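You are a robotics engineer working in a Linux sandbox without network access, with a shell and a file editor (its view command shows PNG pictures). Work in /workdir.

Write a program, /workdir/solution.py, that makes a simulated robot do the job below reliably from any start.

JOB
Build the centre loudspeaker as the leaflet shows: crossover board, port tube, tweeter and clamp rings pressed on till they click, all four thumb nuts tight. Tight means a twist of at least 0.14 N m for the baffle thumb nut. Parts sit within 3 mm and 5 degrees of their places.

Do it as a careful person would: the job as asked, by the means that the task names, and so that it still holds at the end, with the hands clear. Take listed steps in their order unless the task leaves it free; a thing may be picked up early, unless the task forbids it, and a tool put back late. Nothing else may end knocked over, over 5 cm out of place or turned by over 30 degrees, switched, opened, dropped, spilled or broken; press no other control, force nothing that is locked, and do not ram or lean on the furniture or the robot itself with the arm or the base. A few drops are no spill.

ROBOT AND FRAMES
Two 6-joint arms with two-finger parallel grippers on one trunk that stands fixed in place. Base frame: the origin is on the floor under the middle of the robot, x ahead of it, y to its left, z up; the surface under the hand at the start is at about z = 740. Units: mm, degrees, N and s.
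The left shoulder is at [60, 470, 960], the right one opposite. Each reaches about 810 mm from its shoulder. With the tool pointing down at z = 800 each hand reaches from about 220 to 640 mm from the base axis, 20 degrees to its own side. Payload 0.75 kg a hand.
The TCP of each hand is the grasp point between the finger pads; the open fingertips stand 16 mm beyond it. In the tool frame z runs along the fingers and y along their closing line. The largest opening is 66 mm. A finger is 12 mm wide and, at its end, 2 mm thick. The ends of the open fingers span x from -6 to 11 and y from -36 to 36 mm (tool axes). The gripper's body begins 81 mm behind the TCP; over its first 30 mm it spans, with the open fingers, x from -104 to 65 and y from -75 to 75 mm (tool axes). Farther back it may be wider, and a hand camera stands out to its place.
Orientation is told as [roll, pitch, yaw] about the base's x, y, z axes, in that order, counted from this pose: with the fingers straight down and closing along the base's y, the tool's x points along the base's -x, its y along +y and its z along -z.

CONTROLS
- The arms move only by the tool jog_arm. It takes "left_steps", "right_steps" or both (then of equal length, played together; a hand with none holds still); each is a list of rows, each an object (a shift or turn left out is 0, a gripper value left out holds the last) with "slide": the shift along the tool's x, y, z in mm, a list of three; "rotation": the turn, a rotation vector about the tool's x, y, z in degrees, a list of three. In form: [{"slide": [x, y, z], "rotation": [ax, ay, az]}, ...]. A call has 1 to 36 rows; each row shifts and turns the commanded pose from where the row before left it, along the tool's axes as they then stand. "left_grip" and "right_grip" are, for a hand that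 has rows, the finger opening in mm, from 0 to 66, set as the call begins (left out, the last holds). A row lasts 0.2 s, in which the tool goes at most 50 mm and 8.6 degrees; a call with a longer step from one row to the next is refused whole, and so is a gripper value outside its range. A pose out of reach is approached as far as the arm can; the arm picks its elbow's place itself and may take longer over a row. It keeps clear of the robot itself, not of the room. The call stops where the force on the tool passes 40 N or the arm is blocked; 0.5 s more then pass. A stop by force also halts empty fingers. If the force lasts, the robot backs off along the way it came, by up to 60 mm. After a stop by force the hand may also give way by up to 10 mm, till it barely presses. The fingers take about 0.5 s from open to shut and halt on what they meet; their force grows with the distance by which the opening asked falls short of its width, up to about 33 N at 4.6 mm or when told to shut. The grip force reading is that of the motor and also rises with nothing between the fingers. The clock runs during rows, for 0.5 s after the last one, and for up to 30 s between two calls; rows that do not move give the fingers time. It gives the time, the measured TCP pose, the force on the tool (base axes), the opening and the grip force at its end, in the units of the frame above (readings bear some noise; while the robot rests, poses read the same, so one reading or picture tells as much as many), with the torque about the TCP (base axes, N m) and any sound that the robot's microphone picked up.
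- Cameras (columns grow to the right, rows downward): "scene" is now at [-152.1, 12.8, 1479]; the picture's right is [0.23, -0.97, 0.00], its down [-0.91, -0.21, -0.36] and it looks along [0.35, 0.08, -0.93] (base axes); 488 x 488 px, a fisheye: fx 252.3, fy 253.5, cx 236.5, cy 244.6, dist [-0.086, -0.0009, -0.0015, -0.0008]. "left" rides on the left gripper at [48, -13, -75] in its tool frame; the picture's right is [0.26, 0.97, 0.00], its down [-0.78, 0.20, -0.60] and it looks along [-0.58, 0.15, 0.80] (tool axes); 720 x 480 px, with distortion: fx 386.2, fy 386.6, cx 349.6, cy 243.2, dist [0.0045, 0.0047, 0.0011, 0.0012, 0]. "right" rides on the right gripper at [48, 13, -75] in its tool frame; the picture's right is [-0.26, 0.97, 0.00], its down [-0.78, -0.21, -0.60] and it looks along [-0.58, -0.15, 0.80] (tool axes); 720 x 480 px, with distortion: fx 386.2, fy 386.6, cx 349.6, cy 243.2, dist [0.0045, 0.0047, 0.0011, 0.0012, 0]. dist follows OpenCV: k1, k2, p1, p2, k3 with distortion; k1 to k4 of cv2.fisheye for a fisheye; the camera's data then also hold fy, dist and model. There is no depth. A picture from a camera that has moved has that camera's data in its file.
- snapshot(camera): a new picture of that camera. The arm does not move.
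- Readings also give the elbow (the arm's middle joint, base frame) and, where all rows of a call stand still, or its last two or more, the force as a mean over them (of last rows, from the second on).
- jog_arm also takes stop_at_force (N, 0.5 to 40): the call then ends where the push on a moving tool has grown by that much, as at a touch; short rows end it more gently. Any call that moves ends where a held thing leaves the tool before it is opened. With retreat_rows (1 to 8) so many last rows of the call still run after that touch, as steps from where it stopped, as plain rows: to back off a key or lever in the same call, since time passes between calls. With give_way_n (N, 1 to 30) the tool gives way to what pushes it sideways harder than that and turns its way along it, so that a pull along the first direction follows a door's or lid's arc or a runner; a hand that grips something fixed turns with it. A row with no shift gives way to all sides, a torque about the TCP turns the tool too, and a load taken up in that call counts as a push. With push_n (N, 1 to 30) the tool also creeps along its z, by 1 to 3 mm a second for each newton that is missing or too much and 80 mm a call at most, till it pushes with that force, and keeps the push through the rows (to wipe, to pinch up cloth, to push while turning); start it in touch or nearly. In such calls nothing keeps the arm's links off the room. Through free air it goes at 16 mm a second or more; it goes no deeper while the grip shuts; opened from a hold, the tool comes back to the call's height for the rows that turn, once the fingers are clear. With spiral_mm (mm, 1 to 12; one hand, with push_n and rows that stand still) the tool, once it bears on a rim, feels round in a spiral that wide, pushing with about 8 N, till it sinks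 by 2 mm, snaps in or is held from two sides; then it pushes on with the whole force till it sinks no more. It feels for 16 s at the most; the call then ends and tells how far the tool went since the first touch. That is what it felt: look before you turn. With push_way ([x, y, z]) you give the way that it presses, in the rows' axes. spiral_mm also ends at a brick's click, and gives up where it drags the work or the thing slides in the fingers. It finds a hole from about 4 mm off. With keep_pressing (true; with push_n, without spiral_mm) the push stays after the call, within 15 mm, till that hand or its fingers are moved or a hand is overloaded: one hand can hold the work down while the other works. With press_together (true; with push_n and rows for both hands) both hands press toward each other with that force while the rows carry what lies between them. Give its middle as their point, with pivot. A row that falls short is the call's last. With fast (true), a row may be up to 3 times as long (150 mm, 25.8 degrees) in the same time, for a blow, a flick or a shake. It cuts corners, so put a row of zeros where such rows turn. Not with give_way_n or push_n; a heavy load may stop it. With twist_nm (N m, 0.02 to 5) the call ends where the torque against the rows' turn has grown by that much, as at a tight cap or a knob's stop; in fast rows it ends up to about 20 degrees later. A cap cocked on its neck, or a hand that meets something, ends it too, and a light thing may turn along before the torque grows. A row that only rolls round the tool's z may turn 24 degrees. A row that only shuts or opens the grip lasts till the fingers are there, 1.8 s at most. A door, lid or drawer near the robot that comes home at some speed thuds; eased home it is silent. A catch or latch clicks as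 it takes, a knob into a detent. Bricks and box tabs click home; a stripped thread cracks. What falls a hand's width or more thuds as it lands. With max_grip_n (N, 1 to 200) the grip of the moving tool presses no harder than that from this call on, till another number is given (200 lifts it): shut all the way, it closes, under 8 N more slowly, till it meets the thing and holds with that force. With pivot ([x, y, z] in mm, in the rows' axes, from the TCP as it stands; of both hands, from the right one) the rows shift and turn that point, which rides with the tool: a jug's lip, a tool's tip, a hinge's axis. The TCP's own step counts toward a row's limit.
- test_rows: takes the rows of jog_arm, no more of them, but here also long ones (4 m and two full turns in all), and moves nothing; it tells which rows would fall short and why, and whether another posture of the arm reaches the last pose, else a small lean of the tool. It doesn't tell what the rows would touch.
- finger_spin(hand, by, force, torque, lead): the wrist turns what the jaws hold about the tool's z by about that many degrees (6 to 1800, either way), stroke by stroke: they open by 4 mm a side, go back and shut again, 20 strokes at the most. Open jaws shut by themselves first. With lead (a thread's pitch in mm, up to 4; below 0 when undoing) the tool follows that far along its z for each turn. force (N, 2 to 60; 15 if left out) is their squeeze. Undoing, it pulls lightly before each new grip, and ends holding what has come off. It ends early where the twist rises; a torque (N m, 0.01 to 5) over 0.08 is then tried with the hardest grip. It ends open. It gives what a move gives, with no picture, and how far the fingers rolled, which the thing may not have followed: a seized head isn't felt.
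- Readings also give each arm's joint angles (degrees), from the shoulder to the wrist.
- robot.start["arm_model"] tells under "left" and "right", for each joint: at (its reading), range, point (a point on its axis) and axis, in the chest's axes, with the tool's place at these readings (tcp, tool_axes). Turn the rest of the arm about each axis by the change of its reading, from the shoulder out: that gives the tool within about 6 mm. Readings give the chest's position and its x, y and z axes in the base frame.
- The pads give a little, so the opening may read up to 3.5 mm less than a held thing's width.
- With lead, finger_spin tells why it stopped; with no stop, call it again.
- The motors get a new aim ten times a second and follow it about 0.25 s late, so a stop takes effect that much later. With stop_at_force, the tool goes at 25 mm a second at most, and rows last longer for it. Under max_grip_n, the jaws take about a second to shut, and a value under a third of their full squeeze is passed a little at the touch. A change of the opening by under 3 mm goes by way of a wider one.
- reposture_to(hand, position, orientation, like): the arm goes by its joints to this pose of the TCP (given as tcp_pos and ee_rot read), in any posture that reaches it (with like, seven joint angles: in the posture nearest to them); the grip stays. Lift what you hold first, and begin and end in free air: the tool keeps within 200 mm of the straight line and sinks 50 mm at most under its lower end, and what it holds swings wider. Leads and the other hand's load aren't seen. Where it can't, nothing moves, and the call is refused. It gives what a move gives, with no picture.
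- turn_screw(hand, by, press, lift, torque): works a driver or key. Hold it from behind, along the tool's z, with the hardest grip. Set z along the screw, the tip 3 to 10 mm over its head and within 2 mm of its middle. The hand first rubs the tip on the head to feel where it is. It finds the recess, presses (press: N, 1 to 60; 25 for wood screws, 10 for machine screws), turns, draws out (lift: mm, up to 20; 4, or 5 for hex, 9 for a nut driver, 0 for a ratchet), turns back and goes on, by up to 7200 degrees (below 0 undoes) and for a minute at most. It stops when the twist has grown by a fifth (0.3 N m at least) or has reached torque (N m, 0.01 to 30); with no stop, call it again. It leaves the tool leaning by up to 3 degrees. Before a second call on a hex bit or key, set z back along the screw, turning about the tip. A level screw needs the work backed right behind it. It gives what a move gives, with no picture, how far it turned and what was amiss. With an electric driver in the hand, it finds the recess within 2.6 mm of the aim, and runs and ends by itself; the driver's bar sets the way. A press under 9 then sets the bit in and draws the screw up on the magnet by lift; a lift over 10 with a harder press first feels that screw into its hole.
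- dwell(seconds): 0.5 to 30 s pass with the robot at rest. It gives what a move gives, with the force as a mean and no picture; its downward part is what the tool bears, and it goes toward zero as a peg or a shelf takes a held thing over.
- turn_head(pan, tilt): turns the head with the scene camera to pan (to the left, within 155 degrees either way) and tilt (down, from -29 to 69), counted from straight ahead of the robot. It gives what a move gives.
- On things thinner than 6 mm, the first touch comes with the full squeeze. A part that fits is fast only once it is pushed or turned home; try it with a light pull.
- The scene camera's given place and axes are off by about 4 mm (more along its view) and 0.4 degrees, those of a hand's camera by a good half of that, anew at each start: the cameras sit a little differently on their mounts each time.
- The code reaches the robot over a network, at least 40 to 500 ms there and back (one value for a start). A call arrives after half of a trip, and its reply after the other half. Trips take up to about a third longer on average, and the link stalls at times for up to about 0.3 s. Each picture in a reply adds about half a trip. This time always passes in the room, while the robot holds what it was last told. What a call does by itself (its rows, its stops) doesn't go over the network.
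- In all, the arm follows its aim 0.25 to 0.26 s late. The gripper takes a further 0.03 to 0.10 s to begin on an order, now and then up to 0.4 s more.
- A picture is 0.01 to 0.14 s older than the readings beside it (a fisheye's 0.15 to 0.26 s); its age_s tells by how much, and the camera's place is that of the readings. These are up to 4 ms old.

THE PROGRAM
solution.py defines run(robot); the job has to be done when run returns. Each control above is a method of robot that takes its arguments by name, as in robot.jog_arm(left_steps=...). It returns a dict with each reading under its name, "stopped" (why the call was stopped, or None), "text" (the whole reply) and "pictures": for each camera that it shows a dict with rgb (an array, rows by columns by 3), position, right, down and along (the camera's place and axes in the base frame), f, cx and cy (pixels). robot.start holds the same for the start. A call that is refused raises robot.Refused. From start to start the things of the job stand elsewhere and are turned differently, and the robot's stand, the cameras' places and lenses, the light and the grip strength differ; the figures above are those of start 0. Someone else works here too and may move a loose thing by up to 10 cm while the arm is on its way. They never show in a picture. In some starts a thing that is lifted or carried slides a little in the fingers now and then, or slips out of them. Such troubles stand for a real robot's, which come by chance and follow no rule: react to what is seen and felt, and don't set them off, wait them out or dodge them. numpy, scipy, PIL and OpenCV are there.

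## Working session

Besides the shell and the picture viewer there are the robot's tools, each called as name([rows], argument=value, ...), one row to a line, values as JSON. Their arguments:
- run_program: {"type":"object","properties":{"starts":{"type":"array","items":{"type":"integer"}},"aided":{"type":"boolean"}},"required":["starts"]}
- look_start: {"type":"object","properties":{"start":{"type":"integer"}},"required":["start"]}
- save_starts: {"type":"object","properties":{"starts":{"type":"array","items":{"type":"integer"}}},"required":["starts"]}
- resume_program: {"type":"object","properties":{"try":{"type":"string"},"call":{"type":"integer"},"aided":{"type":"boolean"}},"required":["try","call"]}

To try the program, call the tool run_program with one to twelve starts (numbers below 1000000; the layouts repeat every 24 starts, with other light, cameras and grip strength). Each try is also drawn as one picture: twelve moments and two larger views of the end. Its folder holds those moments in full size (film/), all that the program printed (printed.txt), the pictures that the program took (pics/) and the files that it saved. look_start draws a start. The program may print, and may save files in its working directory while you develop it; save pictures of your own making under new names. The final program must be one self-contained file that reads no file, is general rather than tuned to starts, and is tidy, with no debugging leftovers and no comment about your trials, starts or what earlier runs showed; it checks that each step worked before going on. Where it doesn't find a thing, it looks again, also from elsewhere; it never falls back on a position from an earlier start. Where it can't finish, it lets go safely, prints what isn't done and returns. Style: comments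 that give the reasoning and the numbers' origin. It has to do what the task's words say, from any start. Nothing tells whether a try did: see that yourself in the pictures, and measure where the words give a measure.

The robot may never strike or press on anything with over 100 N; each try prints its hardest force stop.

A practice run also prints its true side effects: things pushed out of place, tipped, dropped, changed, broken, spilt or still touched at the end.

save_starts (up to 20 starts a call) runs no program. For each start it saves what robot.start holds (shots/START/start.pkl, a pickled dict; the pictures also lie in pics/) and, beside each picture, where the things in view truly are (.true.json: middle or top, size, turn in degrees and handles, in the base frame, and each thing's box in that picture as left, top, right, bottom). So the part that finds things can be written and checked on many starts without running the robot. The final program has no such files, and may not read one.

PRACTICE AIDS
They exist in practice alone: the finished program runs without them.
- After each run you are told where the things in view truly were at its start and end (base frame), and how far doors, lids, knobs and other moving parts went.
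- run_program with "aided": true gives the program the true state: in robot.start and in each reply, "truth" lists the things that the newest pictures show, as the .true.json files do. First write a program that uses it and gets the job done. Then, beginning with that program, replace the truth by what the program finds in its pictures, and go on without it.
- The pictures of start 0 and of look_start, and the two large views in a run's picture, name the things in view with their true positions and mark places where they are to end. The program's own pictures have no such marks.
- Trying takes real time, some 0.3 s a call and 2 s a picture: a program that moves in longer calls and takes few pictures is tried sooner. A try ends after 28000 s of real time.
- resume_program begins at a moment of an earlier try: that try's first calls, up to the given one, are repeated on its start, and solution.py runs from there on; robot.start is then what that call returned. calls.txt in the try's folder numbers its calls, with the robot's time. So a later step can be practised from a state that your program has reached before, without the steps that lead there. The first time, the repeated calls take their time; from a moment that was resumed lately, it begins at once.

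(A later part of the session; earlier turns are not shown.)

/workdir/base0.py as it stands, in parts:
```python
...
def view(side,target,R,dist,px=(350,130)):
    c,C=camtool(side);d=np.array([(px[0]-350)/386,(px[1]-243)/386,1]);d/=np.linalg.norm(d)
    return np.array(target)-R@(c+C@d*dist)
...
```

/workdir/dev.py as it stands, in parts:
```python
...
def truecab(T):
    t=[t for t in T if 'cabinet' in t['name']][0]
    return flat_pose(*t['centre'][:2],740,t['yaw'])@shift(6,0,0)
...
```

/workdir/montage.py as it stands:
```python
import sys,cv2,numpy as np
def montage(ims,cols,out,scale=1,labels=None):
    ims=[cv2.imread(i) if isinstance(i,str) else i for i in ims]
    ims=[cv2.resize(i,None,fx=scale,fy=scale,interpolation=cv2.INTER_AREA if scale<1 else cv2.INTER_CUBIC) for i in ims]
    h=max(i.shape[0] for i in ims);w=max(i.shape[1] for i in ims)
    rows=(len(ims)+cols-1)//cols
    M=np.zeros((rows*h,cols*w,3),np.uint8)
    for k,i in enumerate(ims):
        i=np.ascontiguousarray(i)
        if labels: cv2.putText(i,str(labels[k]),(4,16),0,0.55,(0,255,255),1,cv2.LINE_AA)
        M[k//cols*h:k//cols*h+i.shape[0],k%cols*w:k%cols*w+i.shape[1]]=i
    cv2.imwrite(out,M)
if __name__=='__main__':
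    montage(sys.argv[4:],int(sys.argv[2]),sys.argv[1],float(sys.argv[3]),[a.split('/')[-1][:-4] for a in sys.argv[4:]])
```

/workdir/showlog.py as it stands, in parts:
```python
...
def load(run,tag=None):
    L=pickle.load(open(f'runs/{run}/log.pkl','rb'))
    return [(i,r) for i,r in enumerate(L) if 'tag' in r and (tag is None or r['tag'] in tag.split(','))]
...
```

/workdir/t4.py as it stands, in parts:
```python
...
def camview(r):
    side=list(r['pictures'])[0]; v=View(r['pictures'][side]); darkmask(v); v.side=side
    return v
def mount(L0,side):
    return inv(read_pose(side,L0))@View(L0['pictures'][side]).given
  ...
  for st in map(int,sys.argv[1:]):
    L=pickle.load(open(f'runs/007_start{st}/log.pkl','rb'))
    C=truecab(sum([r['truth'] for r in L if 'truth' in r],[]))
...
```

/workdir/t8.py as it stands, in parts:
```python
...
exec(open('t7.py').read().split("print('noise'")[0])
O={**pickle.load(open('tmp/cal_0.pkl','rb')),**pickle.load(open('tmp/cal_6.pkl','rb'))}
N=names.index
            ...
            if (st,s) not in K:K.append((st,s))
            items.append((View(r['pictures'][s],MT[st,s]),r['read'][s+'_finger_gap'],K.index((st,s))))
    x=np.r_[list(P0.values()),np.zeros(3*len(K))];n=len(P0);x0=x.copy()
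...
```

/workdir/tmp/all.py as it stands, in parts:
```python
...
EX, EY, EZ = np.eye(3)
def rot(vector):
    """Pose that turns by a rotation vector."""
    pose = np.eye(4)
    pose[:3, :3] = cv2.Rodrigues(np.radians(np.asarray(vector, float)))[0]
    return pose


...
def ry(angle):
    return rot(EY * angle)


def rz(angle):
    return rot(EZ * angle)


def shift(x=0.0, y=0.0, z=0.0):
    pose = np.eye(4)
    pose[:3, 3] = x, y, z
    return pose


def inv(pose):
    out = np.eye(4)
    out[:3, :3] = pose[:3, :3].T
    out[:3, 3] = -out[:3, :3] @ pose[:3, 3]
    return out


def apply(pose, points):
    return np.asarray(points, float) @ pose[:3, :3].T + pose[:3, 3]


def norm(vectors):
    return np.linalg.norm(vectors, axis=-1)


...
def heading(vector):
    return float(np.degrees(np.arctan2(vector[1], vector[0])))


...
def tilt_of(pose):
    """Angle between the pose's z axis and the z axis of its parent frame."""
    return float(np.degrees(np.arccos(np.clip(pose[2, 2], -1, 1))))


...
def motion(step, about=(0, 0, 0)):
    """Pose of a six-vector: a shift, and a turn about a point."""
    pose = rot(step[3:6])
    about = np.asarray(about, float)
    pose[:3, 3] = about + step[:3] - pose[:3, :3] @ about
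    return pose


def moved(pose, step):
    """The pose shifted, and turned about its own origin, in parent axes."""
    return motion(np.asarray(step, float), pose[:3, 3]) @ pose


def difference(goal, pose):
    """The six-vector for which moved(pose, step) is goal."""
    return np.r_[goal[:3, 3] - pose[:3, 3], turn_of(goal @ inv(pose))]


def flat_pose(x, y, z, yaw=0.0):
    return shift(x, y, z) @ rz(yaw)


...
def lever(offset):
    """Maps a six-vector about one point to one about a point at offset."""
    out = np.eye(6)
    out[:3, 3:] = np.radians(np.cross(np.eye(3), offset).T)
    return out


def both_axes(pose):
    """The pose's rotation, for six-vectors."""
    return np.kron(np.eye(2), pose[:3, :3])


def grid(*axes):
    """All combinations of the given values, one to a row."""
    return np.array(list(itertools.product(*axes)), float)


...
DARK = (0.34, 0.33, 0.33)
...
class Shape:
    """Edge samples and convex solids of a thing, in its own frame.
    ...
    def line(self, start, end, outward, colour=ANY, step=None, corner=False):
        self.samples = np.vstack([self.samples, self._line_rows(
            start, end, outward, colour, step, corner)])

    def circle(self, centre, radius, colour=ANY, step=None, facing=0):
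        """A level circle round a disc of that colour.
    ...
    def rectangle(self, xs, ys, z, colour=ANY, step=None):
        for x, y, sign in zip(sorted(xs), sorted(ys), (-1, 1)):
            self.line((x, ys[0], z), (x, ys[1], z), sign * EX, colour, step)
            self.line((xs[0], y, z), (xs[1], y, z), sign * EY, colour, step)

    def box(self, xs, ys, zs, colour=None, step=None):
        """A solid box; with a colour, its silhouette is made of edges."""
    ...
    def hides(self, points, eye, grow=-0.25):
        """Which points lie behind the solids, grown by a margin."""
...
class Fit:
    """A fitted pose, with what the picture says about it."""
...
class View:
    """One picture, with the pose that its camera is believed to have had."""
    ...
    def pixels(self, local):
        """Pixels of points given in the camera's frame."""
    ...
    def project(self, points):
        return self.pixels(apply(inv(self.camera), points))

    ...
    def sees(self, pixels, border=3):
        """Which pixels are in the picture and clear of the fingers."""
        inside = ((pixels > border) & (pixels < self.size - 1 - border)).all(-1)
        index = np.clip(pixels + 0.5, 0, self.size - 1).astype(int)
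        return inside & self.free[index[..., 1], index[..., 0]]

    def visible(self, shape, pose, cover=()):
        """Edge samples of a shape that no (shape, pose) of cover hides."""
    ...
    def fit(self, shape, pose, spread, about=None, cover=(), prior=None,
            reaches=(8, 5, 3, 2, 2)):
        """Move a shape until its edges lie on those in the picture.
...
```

View /workdir/tmp/p.png

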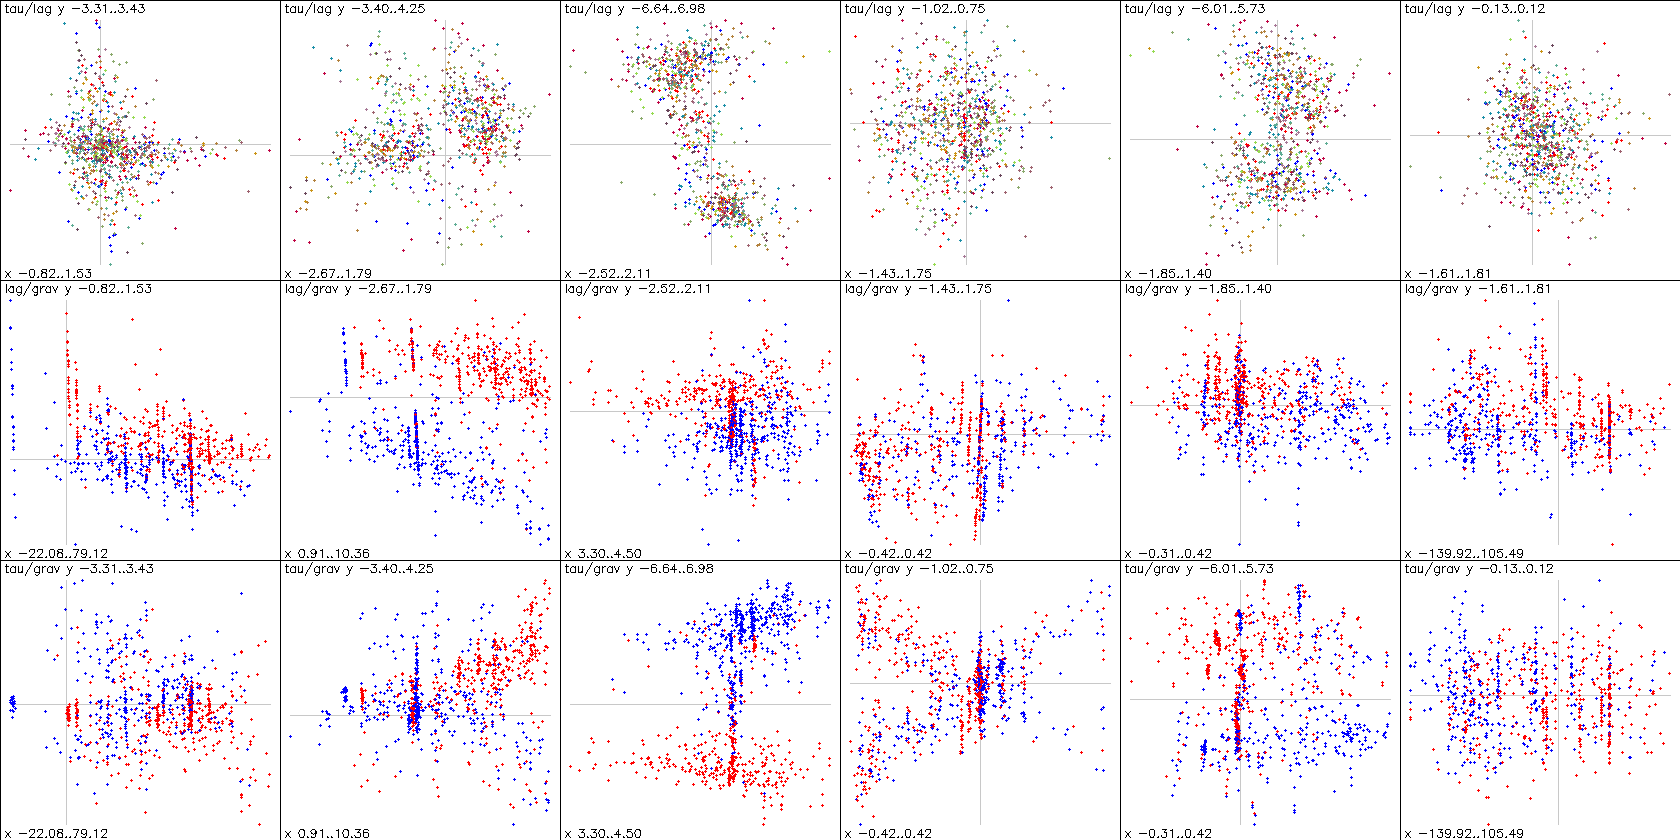

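```bash
cd /workdir; ls runs/006_start15; grep -h tau runs/006_start15/*.txt | cut -c1-200 | head -50
```

```text
calls.txt
film
film.png
log.pkl
pics
printed.txt
solution.py
still q [41.6 27.2 76.3 -0.  76.5 11.6] dq [ 0.06  1.56 -0.36  0.28  0.07  0.29] tau [ 0.19 -0.7  -4.41  0.02 -2.95  0.04] err [ -0.6  -1.4 -11.3] t 2.5 
still q [41.6 27.2 76.3 -0.  76.5 11.6] dq [ 0.05  1.54 -0.35  0.28  0.08  0.28] tau [-0.09 -0.21 -3.99 -0.09 -2.91  0.  ] err [ -0.6  -1.3 -11.2] t 3.5 
still q [41.6 27.2 76.3 -0.  76.5 11.6] dq [ 0.03  1.51 -0.31  0.28  0.08  0.27] tau [ 0.1   0.11 -3.41 -0.06 -2.59 -0.03] err [ -0.6  -1.1 -11.1] t 4.5 
dwell q [41.6 27.2 76.3 -0.  76.5 11.6] dq [ 0.01  1.33 -0.12  0.26 -0.04  0.24] tau [ 0.29 -0.04 -3.16  0.09 -2.36  0.03] err [ -0.7  -0.6 -10.6] t 8.3 
dwell q [41.6 27.2 76.3 -0.  76.5 11.6] dq [-0.    1.21 -0.01  0.24 -0.12  0.34] tau [ 0.04  0.38 -2.16 -0.04 -1.77  0.02] err [ -0.7  -0.4 -10.1] t 12.1 
dwell q [41.6 27.2 76.3 -0.  76.5 11.6] dq [-0.06  1.2  -0.08  0.34 -0.07  0.26] tau [-0.1   0.12 -2.16 -0.08 -1.68  0.01] err [-0.5 -0.4 -9.7] t 15.9 
step+1 q [42.  27.6 76.7  0.4 76.9 12. ] dq [-0.32  0.71 -0.39  0.3  -0.22 -0.28] tau [-0.28 -0.84 -3.08 -0.2  -2.22 -0.02] err [ 2.8 -0.2 -4. ] t 16.9 
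step+1 q [42.4 28.  77.1  0.8 77.3 12.4] dq [-0.22  0.3  -0.45  0.06 -0.28 -0.22] tau [-0.35 -0.57 -1.79 -0.25 -1.28 -0.01] err [ 3.3 -0.8 -0.3] t 17.9 
step+1 q [42.8 28.4 77.5  1.2 77.7 12.8] dq [-0.21 -0.03 -0.41  0.2  -0.29 -0.33] tau [-0.23 -1.51 -2.57 -0.15 -1.47 -0.02] err [ 2.9 -1.3  2.2] t 19.0 
step+1 q [43.2 28.8 77.9  1.6 78.1 13.2] dq [-0.2  -0.43 -0.23 -0.07 -0.38 -0.35] tau [-0.09 -1.51 -1.86 -0.08 -0.88 -0.04] err [ 3.3 -0.6  4.5] t 20.0 
step+1 q [43.6 29.2 78.3  2.  78.5 13.6] dq [-0.17 -0.78  0.21  0.08 -0.57 -0.15] tau [-0.58 -1.03  0.   -0.28  0.3  -0.04] err [ 2.  -0.3  5.1] t 21.0 
step+1 q [44.  29.6 78.7  2.4 78.9 14. ] dq [-0.14 -0.78 -0.1   0.09 -0.33 -0.41] tau [-0.19 -0.8   0.43 -0.16  0.54 -0.05] err [ 2.3 -1.1  6.6] t 22.1 
step+1 q [44.4 30.  79.1  2.8 79.3 14.4] dq [-0.08 -1.06  0.11 -0.05 -0.5   0.07] tau [ 0.06 -1.2  -0.87 -0.08 -0.27 -0.06] err [ 2.2 -1.   7.7] t 23.1 
step+1 q [44.8 30.4 79.5  3.2 79.7 14.8] dq [-0.14 -0.99 -0.24 -0.06 -0.18 -0.07] tau [ 0.01 -1.5  -1.43 -0.05 -0.55 -0.03] err [ 3.1 -1.2  8.8] t 24.1 
step+1 q [45.2 30.8 79.9  3.6 80.1 15.2] dq [-0.09 -0.91 -0.13 -0.01 -0.24 -0.14] tau [ 0.05 -0.93  0.23 -0.14  0.43 -0.07] err [ 2.4 -1.3  7.5] t 25.2 
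step+1 q [45.6 31.2 80.3  4.  80.5 15.6] dq [-0.17 -0.78 -0.26 -0.   -0.2  -0.34] tau [ 0.23 -1.23 -0.42  0.01  0.11 -0.02] err [ 3.2 -1.3  7. ] t 26.2 
step+1 q [46.  31.6 80.7  4.4 80.9 16. ] dq [-0.27 -0.99 -0.24  0.14 -0.23 -0.16] tau [-0.31 -2.18 -1.81 -0.19 -0.52 -0.04] err [ 3.6 -1.4  8.5] t 27.2 
step+1 q [46.4 32.  81.1  4.8 81.3 16.4] dq [-0.19 -0.89 -0.38  0.19 -0.26 -0.21] tau [-0.08 -1.92 -1.62 -0.07 -0.36 -0.06] err [ 3.6 -2.6  8.2] t 28.2 
still q [46.4 32.  81.1  4.8 81.3 16.4] dq [ 0.01 -0.83 -0.33  0.17 -0.27 -0.03] tau [ 0.19 -1.28 -0.65  0.09 -0.01 -0.04] err [ 2.3 -3.3  7.5] t 29.6 
still q [46.4 32.  81.1  4.8 81.3 16.4] dq [ 0.   -0.83 -0.17  0.2  -0.33 -0.05] tau [-0.09 -1.59 -0.8   0.02  0.1  -0.  ] err [ 1.8 -2.9  6.8] t 32.4 
step-1 q [46.  31.6 80.7  4.4 80.9 16. ] dq [ 0.21 -0.42  0.19  0.42 -0.05  0.28] tau [0.09 0.05 1.38 0.07 1.25 0.01] err [-2.3 -1.9  2.6] t 33.4 
step-1 q [45.6 31.2 80.3  4.  80.5 15.6] dq [ 0.16  0.03 -0.19  0.56  0.33 -0.25] tau [0.8  1.62 3.73 0.3  2.   0.01] err [-2.3 -2.1  0.9] t 34.5 
step-1 q [45.2 30.8 79.9  3.6 80.1 15.2] dq [ 0.16  0.43  0.11  0.42  0.35 -0.14] tau [0.13 1.94 2.69 0.09 1.23 0.06] err [-3.6 -0.2 -3.5] t 35.5 
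step-1 q [44.8 30.4 79.5  3.2 79.7 14.8] dq [ 0.11  0.81 -0.1   0.31  0.58  0.03] tau [0.34 2.18 2.78 0.21 1.07 0.06] err [-3.1  0.4 -5.5] t 36.5 
step-1 q [44.4 30.  79.1  2.8 79.3 14.4] dq [0.11 1.15 0.   0.5  0.47 0.09] tau [0.36 2.02 1.99 0.2  0.72 0.05] err [-4.   0.3 -8.8] t 37.6 
step-1 q [44.  29.6 78.7  2.4 78.9 14. ] dq [0.06 1.4  0.36 0.59 0.21 0.1 ] tau [-0.4   2.13  0.64 -0.11 -0.34  0.01] err [ -4.8   1.1 -12.6] t 38.7 
step-1 q [43.6 29.2 78.3  2.  78.5 13.6] dq [ 0.02  1.33  0.63  0.43  0.02 -0.3 ] tau [ 0.03  2.5   1.28  0.05 -0.24  0.03] err [ -4.5   2.1 -13.5] t 39.7 
step-1 q [43.2 28.8 77.9  1.6 78.1 13.2] dq [-0.04  1.41  0.27  0.47  0.24 -0.16] tau [ 0.17  2.72  1.68  0.14 -0.17  0.03] err [ -3.5   1.5 -12.6] t 40.7 
step-1 q [42.8 28.4 77.5  1.2 77.7 12.8] dq [-0.1   1.39  0.35  0.57  0.31 -0.13] tau [-0.09  2.5   1.01  0.01 -0.23  0.05] err [ -3.8   2.  -12.9] t 41.7 
step-1 q [42.4 28.  77.1  0.8 77.3 12.4] dq [-0.09  1.44  0.06  0.64  0.51 -0.03] tau [0.37 2.96 1.93 0.22 0.07 0.08] err [ -3.3   1.1 -12. ] t 42.7 
step-1 q [42.  27.6 76.7  0.4 76.9 12. ] dq [-0.06  1.1   0.4   0.55  0.27 -0.39] tau [ 0.49  1.71 -0.08  0.29 -0.67  0.02] err [ -3.6   1.5 -11.1] t 43.8 
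step-1 q [41.6 27.2 76.3  0.  76.5 11.6] dq [-0.01  1.15  0.65  0.33  0.27 -0.19] tau [0.01 2.67 1.72 0.11 0.12 0.05] err [ -4.3   2.4 -12.9] t 44.8 
still q [41.6 27.2 76.3  0.  76.5 11.6] dq [-0.05  1.17  0.46  0.31  0.35 -0.23] tau [-0.1   2.3   0.87 -0.02 -0.28  0.03] err [ -3.5   2.3 -12.1] t 46.2 
still q [41.6 27.2 76.3  0.  76.5 11.6] dq [-0.15  1.06  0.39  0.37  0.32 -0.24] tau [ 0.29  1.89 -0.26  0.05 -0.97 -0.03] err [ -2.7   2.4 -10.8] t 49.2 
step+1 q [42.  27.6 76.7  0.4 76.9 12. ] dq [-0.42  0.7  -0.11  0.17 -0.07 -0.65] tau [-0.37 -0.87 -3.53 -0.24 -2.49 -0.06] err [ 2.2  2.  -5.4] t 50.3 
step+1 q [42.4 28.  77.1  0.8 77.3 12.4] dq [-0.32  0.26 -0.01  0.33 -0.44 -0.29] tau [ 0.16 -0.91 -3.22 -0.01 -2.27 -0.02] err [ 2.1  0.2 -2.2] t 51.3 
step+1 q [42.8 28.4 77.5  1.2 77.7 12.8] dq [-0.29 -0.17 -0.02  0.25 -0.34 -0.42] tau [-0.16 -1.13 -2.54 -0.17 -1.52 -0.06] err [2.1 0.2 1.5] t 52.3 
step+1 q [43.2 28.8 77.9  1.6 78.1 13.2] dq [-0.08 -0.55  0.06  0.1  -0.38 -0.17] tau [ 0.33 -1.14 -0.7   0.2  -0.18 -0.01] err [ 1.3 -0.8  4.1] t 53.3 
step+1 q [43.6 29.2 78.3  2.  78.5 13.6] dq [-0.06 -0.91 -0.21  0.04 -0.11 -0.21] tau [-0.41 -1.38 -0.97 -0.28 -0.29 -0.05] err [ 1.9 -1.3  8.3] t 54.4 
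step+1 q [44.  29.6 78.7  2.4 78.9 14. ] dq [-0.05 -0.91 -0.26 -0.01 -0.23  0.11] tau [-0.15 -1.6  -1.43 -0.11 -0.49 -0.01] err [ 2.4 -1.8  8.4] t 55.5 
step+1 q [44.4 30.  79.1  2.8 79.3 14.4] dq [-0.12 -0.89 -0.34  0.03 -0.24 -0.07] tau [-0.1  -1.84 -1.56 -0.15 -0.4  -0.06] err [ 3.1 -1.8  8.5] t 56.6 
step+1 q [44.8 30.4 79.5  3.2 79.7 14.8] dq [-0.2  -0.76 -0.41  0.04 -0.15 -0.25] tau [-0.47 -0.64  0.1  -0.29  0.2  -0.04] err [ 3.6 -1.5  7.8] t 57.6 
step+1 q [45.2 30.8 79.9  3.6 80.1 15.2] dq [-0.15 -0.89 -0.43  0.06  0.03 -0.29] tau [-0.07 -1.6  -1.21 -0.09 -0.34 -0.05] err [ 3.  -1.6  8.9] t 58.6 
step+1 q [45.6 31.2 80.3  4.  80.5 15.6] dq [-0.21 -1.08 -0.02  0.04 -0.25 -0.48] tau [-0.18 -1.4  -1.37 -0.19 -0.38 -0.09] err [ 2.8 -0.7  8.3] t 59.6 
step+1 q [46.  31.6 80.7  4.4 80.9 16. ] dq [-0.22 -1.14 -0.01  0.08 -0.5  -0.21] tau [ 0.07 -2.02 -1.62  0.04 -0.46 -0.02] err [ 3.4 -1.4  8.5] t 60.6 
step+1 q [46.4 32.  81.1  4.8 81.3 16.4] dq [-0.27 -0.96 -0.27  0.16 -0.19 -0.48] tau [-0.24 -0.54  0.36 -0.31  0.34 -0.04] err [ 3.6 -1.6  8.3] t 61.6 
still q [46.4 32.  81.1  4.8 81.3 16.4] dq [-0.27 -0.89 -0.25  0.21 -0.09 -0.5 ] tau [ 0.5  -0.41  0.71  0.06  0.54 -0.05] err [ 3.1 -1.3  7.8] t 63.1 
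still q [46.4 32.  81.1  4.8 81.3 16.4] dq [-0.24 -0.84 -0.26  0.25 -0.03 -0.48] tau [ 0.2  -0.38  0.72 -0.04  0.56 -0.04] err [ 2.7 -1.4  7.5] t 65.9 
approach q [46.4 32.  81.1  4.8 81.3 16.4] dq [-0.41 -1.06 -0.46  0.14 -0.   -0.4 ] tau [-0.3  -1.65 -1.39 -0.19 -0.46 -0.06] err [ 4.8 -1.2 10. ] t 67.7 
dither 0.5 1 q [46.4 32.  81.1  4.8 81.3 16.4] dq [-0.16 -0.59  0.14  0.22 -0.15 -0.06] tau [-0.42 -1.2  -1.27 -0.06 -0.16  0.01] err [ 0.9 -0.2  3.9] t 71.1 
```

```bash
cd /workdir; cat > src/c_kinematics.py <<'E'
# ----------------------------------------------------------------------------
# The arm's joints. The link lengths are those of robot.start["arm_model"].
# ----------------------------------------------------------------------------

SIDES = {"left": 1, "right": -1}
UPPER_ARM = float(np.hypot(300.0, 59.5))
ELBOW_KINK = float(np.degrees(np.arctan2(59.5, 300.0)))
FOREARM = 300.0
HAND = 199.8
DOWN = np.diag([-1.0, 1.0, -1.0, 1.0])  # the tool at roll, pitch and yaw 0


def shoulder(side):
    return np.array([60.0, 470.0 * SIDES[side], 960.0])


def joint_axes(side):
    roll = -SIDES[side] * EZ
    return np.array([roll, EY, EY, roll, EY, roll])


def links(side, joints, errors=None):
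    """The frames of the six joints and the tool; errors displace the joints."""
    offsets = (shoulder(side), (0, 0, 0), (59.5, 0, 300.0), (0, 0, 0),
               (0, 0, FOREARM), (0, 0, 0))
    frames, frame = [], np.eye(4)
    for n, axis in enumerate(joint_axes(side)):
        frame = frame @ shift(*offsets[n])
        if errors is not None:
            frame = frame @ motion(errors[n])
        frames.append(frame)
        frame = frame @ rot(axis * joints[n])
    return frames + [frame @ shift(z=HAND)]


def forward(side, joints):
    return links(side, joints)[-1]


def inverse(side, pose):
    """The joints for a tool pose, elbow up; stretched if it is out of reach."""
    wrist = pose[:3, 3] - HAND * pose[:3, 2] - shoulder(side)
    bend = np.arccos(np.clip((wrist @ wrist - UPPER_ARM ** 2 - FOREARM ** 2)
                             / (2 * UPPER_ARM * FOREARM), -1, 1))
    lean = np.arctan2(norm(wrist[:2]), wrist[2]) - np.arctan2(
        FOREARM * np.sin(bend), UPPER_ARM + FOREARM * np.cos(bend))
    bend, lean, sign = np.degrees(bend), np.degrees(lean), -SIDES[side]
    rest = inv(rz(heading(wrist)) @ ry(lean + bend)) @ pose
    return np.array([sign * heading(wrist), lean - ELBOW_KINK, bend + ELBOW_KINK,
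                     sign * heading(rest[:, 2]), tilt_of(rest),
                     sign * heading((-rest[2, 0], rest[2, 1]))])


def jacobian(side, joints):
    """The tool's step, as moved() takes it, for a degree of each joint."""
    *frames, tool = links(side, joints)
    frames = np.array(frames)
    axes = np.einsum("nab,nb->na", frames[:, :3, :3], joint_axes(side))
    arms = tool[:3, 3] - frames[:, :3, 3]
    return np.vstack([np.radians(np.cross(axes, arms)).T, axes.T])


def read_pose(side, reply):
    pose = shift(*reply[side + "_tcp_pos"])
    pose[:3, :3] = Rotation.from_euler("xyz", reply[side + "_ee_rot"],
                                       degrees=True).as_matrix()
    return pose @ DOWN


E
cat > src/e_gripper.py <<'E'
# ----------------------------------------------------------------------------
# The gripper, in the tool's frame. A finger's y counts from its pad; the
# figures are triangulated from its outline in the hand cameras.
# ----------------------------------------------------------------------------

OPEN = 66.0
TIP = np.array([3.8, 0.0, 15.7])  # the middle of the fingers' 10 mm wide ends
# The four long edges of a finger's blade, each from its tip to its root:
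# inside far from the camera, inside near it, outside near and outside far.
BLADE = np.array([[(-1.3, 0.0, 15.7), (-23.1, 6.0, -45.0)],
                  [(8.9, 0.0, 15.7), (19.5, 6.0, -45.0)],
                  [(8.6, 2.1, 15.7), (20.7, 28.7, -45.0)],
                  [(-1.3, 2.1, 15.7), (-23.1, 28.7, -45.0)]])
KNUCKLE = np.array([(16.6 + 11.4 * np.cos(angle), y, 11.4 * np.sin(angle) - 50.9)
                    for angle in np.radians(range(-60, 150, 10)) for y in (6.5, 25.2)]
                   + [(x, y, -68.0) for x in (-20.0, 22.0) for y in (6.5, 25.2)])


def on_fingers(points, gap):
    """Points of one finger, placed on each of the two."""
    return [(points + EY * gap / 2) * (1, sign, 1) for sign in (-1, 1)]


def finger_shape(gap):
    """The edges that outline the open fingers, as a hand camera sees them."""
    shape = Shape(1.0)
    for sign, blade in zip((-1, 1), on_fingers(BLADE, gap)):
        for edge, outward in ((0, -sign * EY), (2, EX + sign * EY)):
            shape.line(blade[edge, 0], blade[edge].mean(0), outward, DARK)
        shape.line(blade[0, 0], blade[1, 0], -sign * EY, DARK, 0.4)
    return shape


def clear_of_fingers(view, mount, gap):
    """The pixels that the fingers leave free, less a margin for blur."""
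    hidden = np.zeros(view.free.shape, np.uint8)
    for solid in on_fingers(BLADE.reshape(-1, 3), gap) + on_fingers(KNUCKLE, gap):
        corners = view.pixels(apply(inv(mount), solid)).round().astype(np.int32)
        cv2.fillConvexPoly(hidden, cv2.convexHull(corners), 1)
    return cv2.dilate(hidden, np.ones((9, 9), np.uint8)) == 0


E
cat > src/g_calibration.py <<'E'
# ----------------------------------------------------------------------------
# Calibration: where the hands truly are, learnt from pictures of the cabinet.
# ----------------------------------------------------------------------------

# How far each joint, and last the camera, may sit from where it is said to:
# standard deviations of a shift and a turn. The joints' zeros account for the
# 2 to 6 degrees that the task names, the rest for its "some millimetres".
LINK_SPREAD = np.array([[3.5, 3.5, 1.0, 0.25, 0.30, 0.90],
                        [0.3, 0.4, 0.3, 0.06, 0.25, 0.05],
                        [0.4, 0.4, 0.7, 0.05, 0.30, 0.05],
                        [0.4, 0.4, 0.5, 0.05, 0.05, 2.70],
                        [0.3, 0.3, 0.5, 0.05, 1.30, 0.05],
                        [0.4, 0.3, 0.5, 0.08, 0.05, 1.90],
                        [1.7, 1.7, 1.7, 0.17, 0.17, 0.17]])
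# What this model leaves unexplained in any one picture: flex, and readings.
SIGHTING_SPREAD = np.array([0.15, 0.15, 0.15, 0.05, 0.05, 0.05])


class Calibration:
    """Least-squares estimate of both arms' errors and of landmarks' places.

    A landmark is a thing that lies level and still at a known height.
    """

    def __init__(self, mounts):
        self.mounts = mounts
        self.errors = {side: np.zeros_like(LINK_SPREAD) for side in SIDES}
        self.landmarks = []
        self.sightings = []
        self.doubt = np.diag(np.tile(LINK_SPREAD.ravel(), 2) ** 2)

    def frames(self, side, joints):
        *frames, tool = links(side, joints, self.errors[side])
        return frames + [tool @ self.mounts[side] @ motion(self.errors[side][6])]

    def camera(self, side, joints):
        return self.frames(side, joints)[-1]

    def slopes(self, side, joints, point):
        """How the errors move something at a point that rides on the camera."""
        own = np.hstack([lever(point - frame[:3, 3]) @ both_axes(frame)
                         for frame in self.frames(side, joints)])
        return np.hstack([own * (other == side) for other in SIDES])

    def new_landmark(self, pose):
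        self.landmarks.append(pose)
        return len(self.landmarks) - 1

    def add(self, landmark, view, fit):
        doubt = np.linalg.inv(fit.sureness + 1e-4 * np.eye(6))
        sureness = np.linalg.inv(doubt + np.diag(SIGHTING_SPREAD ** 2))
        self.sightings.append((landmark, view.side, view.joints,
                               inv(view.camera) @ fit.pose, sureness))
        for leeway in (1e6, 1e6, 400.0, 100.0, 100.0):
            self.improve(leeway)

    def improve(self, leeway):
        """One Gauss-Newton step; sightings that miss by more count for less."""
        size = 2 * LINK_SPREAD.size
        errors = np.r_[np.ravel(list(self.errors.values())),
                       np.zeros(3 * len(self.landmarks))]
        matrix = np.diag(np.r_[np.tile(LINK_SPREAD.ravel(), 2),
                               np.full(len(errors) - size, 30.0)] ** -2)
        pull = -matrix @ errors
        for landmark, side, joints, seen, sureness in self.sightings:
            pose = self.camera(side, joints) @ seen
            miss = difference(self.landmarks[landmark], pose)
            slopes = np.zeros((6, len(errors)))
            slopes[:, :size] = self.slopes(side, joints, pose[:3, 3])
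            slopes[[0, 1, 5], size + 3 * landmark + np.arange(3)] = -1
            weight = sureness / (1 + miss @ sureness @ miss / leeway)
            matrix += slopes.T @ weight @ slopes
            pull += slopes.T @ weight @ miss
        self.doubt = np.linalg.inv(matrix)
        step = self.doubt @ pull
        for side, change in zip(SIDES, step[:size].reshape(2, -1, 6)):
            self.errors[side] += change
        self.landmarks = [moved(pose, (x, y, 0, 0, 0, yaw)) for pose, (x, y, yaw)
                          in zip(self.landmarks, step[size:].reshape(-1, 3))]


E
cat > t11.py <<'E'
from t4 import *
O={**pickle.load(open('tmp/cal_0.pkl','rb')),**pickle.load(open('tmp/cal_6.pkl','rb'))}
for st in range(12):
    L=pickle.load(open(f'runs/007_start{st}/log.pkl','rb'))
    M={s:mount(L[0],s) for s in SIDES};K=Calibration(M);C=O[st,'left']['C'];lm=K.new_landmark(C)
    class V:pass
    for s in SIDES:
        o=O[st,s]
        for q,rel,su in list(zip(o['Q'],o['rel'],o['sure']))[:14]:
            v=V();v.side=s;v.joints=q;v.camera=C@inv(rel);K.add(lm,v,Fit(C,su,1,1))
    FM={}
    for s in SIDES:
        m=M[s]@motion(K.errors[s][6]);v=View(L[0]['pictures'][s],m)
        f=v.fit(finger_shape(L[0][s+'_finger_gap']),np.eye(4),(1,1,1,.05,.05,.05),reaches=(12,8,5,3,2));FM[s]=inv(f.pose)@m
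        print(st,s,f.pose[:3,3],round(f.share,2),end=' ')
    print(difference(K.landmarks[0],C),np.array([difference(K.landmarks[0],K.camera(s,q)@rel) for _,s,q,rel,_ in K.sightings]).std(0))
    G=C@inv(K.landmarks[0]) if 0 else shift(*(C[:3,3]-K.landmarks[0][:3,3]))
    out=[];T=[]
    for r in L:
        for t in r.get('truth',[]):
            if not any(u['name']==t['name'] and norm(np.subtract(u['centre'],t['centre']))<5 for u in T):T.append(t)
        if r.get('tag') in('survey','cal'):
            s=list(r['pictures'])[0];q=inverse(s,View(r['pictures'][s]).given@inv(M[s]))
            out.append(dict(tag=r['tag'],pic=r['pictures'][s],camera=G@K.camera(s,q),mount=FM[s],gap=r['read'][s+'_finger_gap'],side=s))
    pickle.dump((out,T),open(f'tmp/views{st}.pkl','wb'))
E
OMP_NUM_THREADS=1 python3 t11.py
cat >> dev.py <<'E'
def getview(o):
    v=View(o['pic'],o['camera']);v.free=clear_of_fingers(v,o['mount'],o['gap']);v.side=o['side'];return v
def tpose(t): return flat_pose(*t['centre'][:2],t['foot_top_z'][0],t['yaw'])
def crop(v,p,r,items=(),size=300):
    c=v.project(np.array(p,float));h=r*386/apply(inv(v.camera),p)[2];k=size/2/h
    A=np.array([[k,0,size/2-k*c[0]],[0,k,size/2-k*c[1]]]);img=cv2.warpAffine(v.rgb[:,:,::-1],A,(size,size),flags=cv2.INTER_CUBIC)
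    for n,(shape,pose) in enumerate(items):
        px=v.project(apply(pose,v.visible(shape,pose)[:,:3]))
        for q in px[v.sees(px)]*k+A[:,2]: cv2.circle(img,tuple((q*16).astype(int).tolist()),14,[(255,255,0),(255,0,255),(0,255,0),(0,0,255)][n%4],-1,cv2.LINE_AA,4)
    return img
E
```

```text
0 left [-1.07 -0.76  1.43] 0.94 0 right [-0.48 -0.1   1.33] 0.99 [-3.16  1.18  0.    0.    0.    0.  ] [0.66 0.37 0.37 0.13 0.09 0.11]
1 left [-0.32 -0.71  2.55] 0.99 1 right [ 0.64  0.31 -0.42] 0.98 [-3.9   1.35  0.    0.    0.    0.63] [1.19 0.2  0.66 0.1  0.2  0.06]
2 left [ 0.59 -0.38  1.73] 0.95 2 right [ 0.05 -0.09  0.43] 0.99 [-1.11 -1.51  0.    0.    0.    0.56] [0.18 0.31 0.23 0.09 0.16 0.29]
3 left [-0.97 -0.67  1.13] 0.99 3 right [0.45 0.3  0.65] 0.97 [1.21 5.53 0.   0.   0.   0.34] [0.65 0.7  0.43 0.13 0.08 0.3 ]
4 left [-0.76  0.06  1.  ] 0.99 4 right [-0.24 -0.19  0.41] 0.95 [ 2.82 -3.14  0.    0.    0.   -0.25] [0.9  0.46 0.56 0.08 0.16 0.08]
5 left [0.8  0.05 1.9 ] 0.96 5 right [ 0.6   0.58 -0.22] 0.97 [-2.56 -2.72  0.    0.    0.   -0.63] [0.28 0.29 0.19 0.06 0.06 0.08]
6 left [-0.12  0.96  2.05] 1.0 6 right [0.76 0.85 0.01] 0.98 [-2.94  9.9   0.    0.    0.    0.68] [0.28 0.37 0.24 0.09 0.07 0.06]
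7 left [ 0.22 -0.63  1.15] 1.0 7 right [ 1.07  0.38 -0.4 ] 0.87 [-1.98  5.66  0.    0.    0.    0.5 ] [0.22 0.21 0.2  0.06 0.07 0.06]
8 left [0.77 0.3  1.68] 0.97 8 right [0.34 0.78 0.51] 1.0 [4.92 1.9  0.   0.   0.   0.1 ] [0.2  0.23 0.19 0.04 0.08 0.03]
9 left [ 0.45 -0.95  0.86] 0.98 9 right [ 0.04 -0.15 -0.58] 1.0 [-4.59  1.08  0.    0.    0.   -0.11] [1.3  0.93 0.87 0.1  0.15 0.06]
10 left [-0.3   0.89  1.21] 0.99 10 right [-0.75  0.8  -0.37] 1.0 [ 1.46  1.94  0.    0.    0.   -0.3 ] [0.91 0.3  0.49 0.17 0.11 0.16]
11 left [0.19 0.78 1.49] 1.0 11 right [-0.03  0.96  0.46] 0.97 [1.03 1.41 0.   0.   0.   0.1 ] [0.23 0.33 0.19 0.29 0.17 0.11]
```

```bash
cd /workdir; cat > t12.py <<'E'
from dev import *
def gather(name,starts=(0,1,3,5,6,7,8,9,10,11),maxd=330,flat=True,part=.9):
    out=[]
    for st in starts:
        V,T=pickle.load(open(f'tmp/views{st}.pkl','rb'))
        for o in V:
            v=None
            for t in T:
                if name not in t['name'] or (flat and t['tilt']):continue
                c=np.array(t['centre']);d=norm(c-o['camera'][:3,3])
                if d>maxd:continue
                v=v or getview(o)
                pts=apply(tpose(t),grid([-.5,0,.5],[-.5,0,.5],[0,1])*t['size'])
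                if v.sees(v.project(pts)).mean()<part:continue
                cab=Shape();cab.box((-157,145),(-55,55),(0,80));C=truecab(T)
                if 'cab' not in name and cab.hides(apply(inv(C),pts),apply(inv(C),v.camera[:3,3])).any():continue
                out.append((d,v,t))
    return sorted(out,key=lambda a:a[0])
if __name__=='__main__':
    ims=[]
    for name in sys.argv[1:]:
        G=gather(name);print(name,len(G))
        el=[(v.camera[2,3]-t['centre'][2])/d for d,v,t in G]
        pick=[G[0],G[1],G[int(np.argmax(el))]]+[G[i] for i in np.argsort(el)[:2]]
        ims+=[crop(v,t['centre'],max(t['size'])*.8)[::-1,::-1] for d,v,t in pick]
    montage(ims,5,'tmp/m.png')
E
python3 t12.py board brace woofer tweeter tube ring nut && echo ok
```

```text
board 5
brace 1Traceback (most recent call last):
  File "/workdir/t12.py", line 24, in <module>
    pick=[G[0],G[1],G[int(np.argmax(el))]]+[G[i] for i in np.argsort(el)[:2]]
               ~^^^
IndexError: list index out of range
```

View /workdir/tmp/m.png

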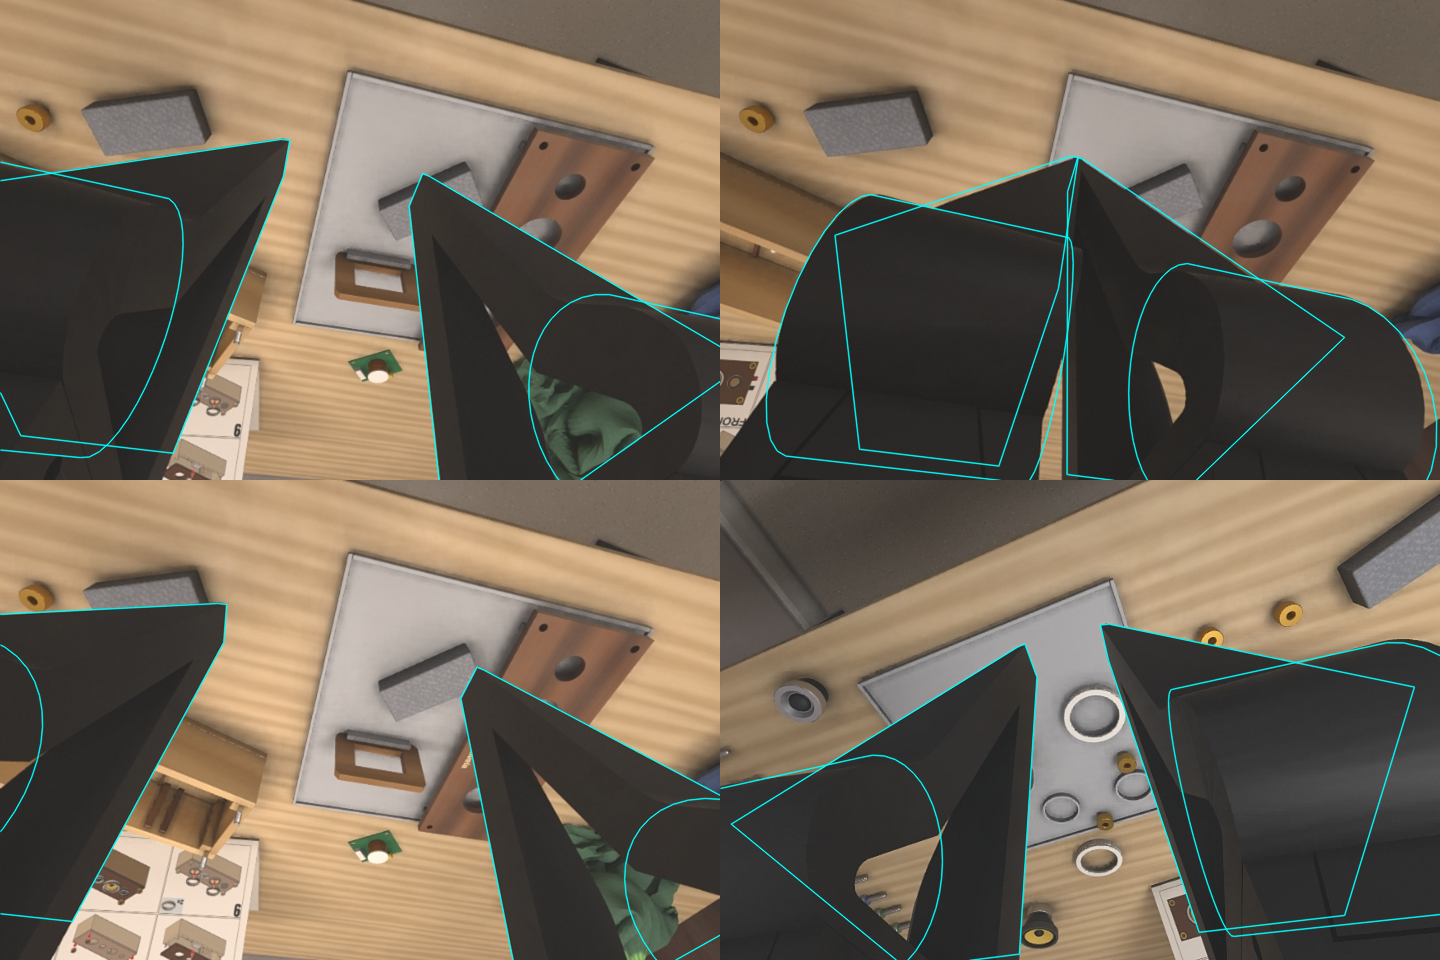

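```bash
cd /workdir; rm -f tmp/m.png; cat > t13.py <<'E'
from dev import *
def layout(st):
    T=[]
    src=[json.load(open(f))['things'] for f in glob.glob(f'shots/{st}/pics/*.true.json')]
    if st<12: src.append(pickle.load(open(f'tmp/views{st}.pkl','rb'))[1])
    for t in sum(src,[]):
        if not any(u['name']==t['name'] and norm(np.subtract(u['centre'],t['centre']))<5 for u in T):T.append(t)
    return T
if __name__=='__main__':
    A={st:layout(st) for st in range(24)};pickle.dump(A,open('tmp/layouts.pkl','wb'))
    print(set(t['name'] for T in A.values() for t in T))
    ims=[]
    for st,T in A.items():
        im=np.full((230,470,3),255,np.uint8);f=lambda p:(np.c_[650-p[:,1],830-p[:,0]]*.37).astype(np.int32)
        for g in(1,-1):
            for r in(570,700):cv2.circle(im,tuple(f(np.array([[60,470*g]]))[0].tolist()),int(r*.37),(220,220,220))
        cv2.polylines(im,[f(np.array([[250,700],[250,-700]]))],0,(0,0,0))
        for t in T:
            n=t['name'];c=[v for k,v in dict(nut=(0,160,220),cabinet=(0,0,255),board=(0,160,0),ring=(255,0,255),woofer=(0,200,200),tweeter=(255,0,0),tube=(0,0,0),pad=(100,100,100),tray=(180,180,100),baffle=(30,60,120),brace=(30,60,120)).items() if k in n]+[(200,200,200)]
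            if any(k in n for k in('nut','ring','woofer','tweeter','tube')):cv2.circle(im,tuple(f(np.array([t['centre']]))[0].tolist()),int(t['size'][0]*.185+.5),c[0],-1 if 'ring' not in n else 2)
            else: cv2.polylines(im,[f(apply(tpose(t),np.array([[1,1,0],[1,-1,0],[-1,-1,0],[-1,1,0]])*t['size']/2))],1,c[0],2)
            if 'cabinet' in n: cv2.circle(im,tuple(f(apply(tpose(t),[[-145,0,0]]))[0].tolist()),4,c[0],-1)
        cv2.putText(im,str(st),(4,16),0,.55,(0,0,0));cv2.rectangle(im,(0,0),(470,230),0);ims.append(im)
    montage(ims,4,'tmp/m.png')
E
python3 t13.py
```

```text
{'blue plug', 'speaker panel tray', 'orange lead', 'speaker cabinet', 'speaker driver tray', 'tweeter', 'window brace', 'woofer', 'orange plug', 'crossover board', 'felt pad', 'port tube', 'speaker leaflet', 'green plug', 'baffle thumb nut', 'yellow plug', 'red plug', 'clamp ring', 'blue gig t-shirt', 'front baffle'}Traceback (most recent call last):
  File "/workdir/t13.py", line 21, in <module>
    else: cv2.polylines(im,[f(apply(tpose(t),np.array([[1,1,0],[1,-1,0],[-1,-1,0],[-1,1,0]])*t['size']/2))],1,c[0],2)
                                    ~~~~~^^^
  File "/workdir/dev.py", line 63, in tpose
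    def tpose(t): return flat_pose(*t['centre'][:2],t['foot_top_z'][0],t['yaw'])
                                                    ~^^^^^^^^^^^^^^
KeyError: 'foot_top_z'
```

View /workdir/tmp/m.png

```text
The path /workdir/tmp/m.png does not exist. Please provide a valid path.
```

```bash
cd /workdir; sed -i "s/for t in sum(src,\[\]):/for t in [t for t in sum(src,[]) if 'foot_top_z' in t and 'yaw' in t]:/" t13.py; python3 t13.py >/dev/null
```

```text
(no output)
```

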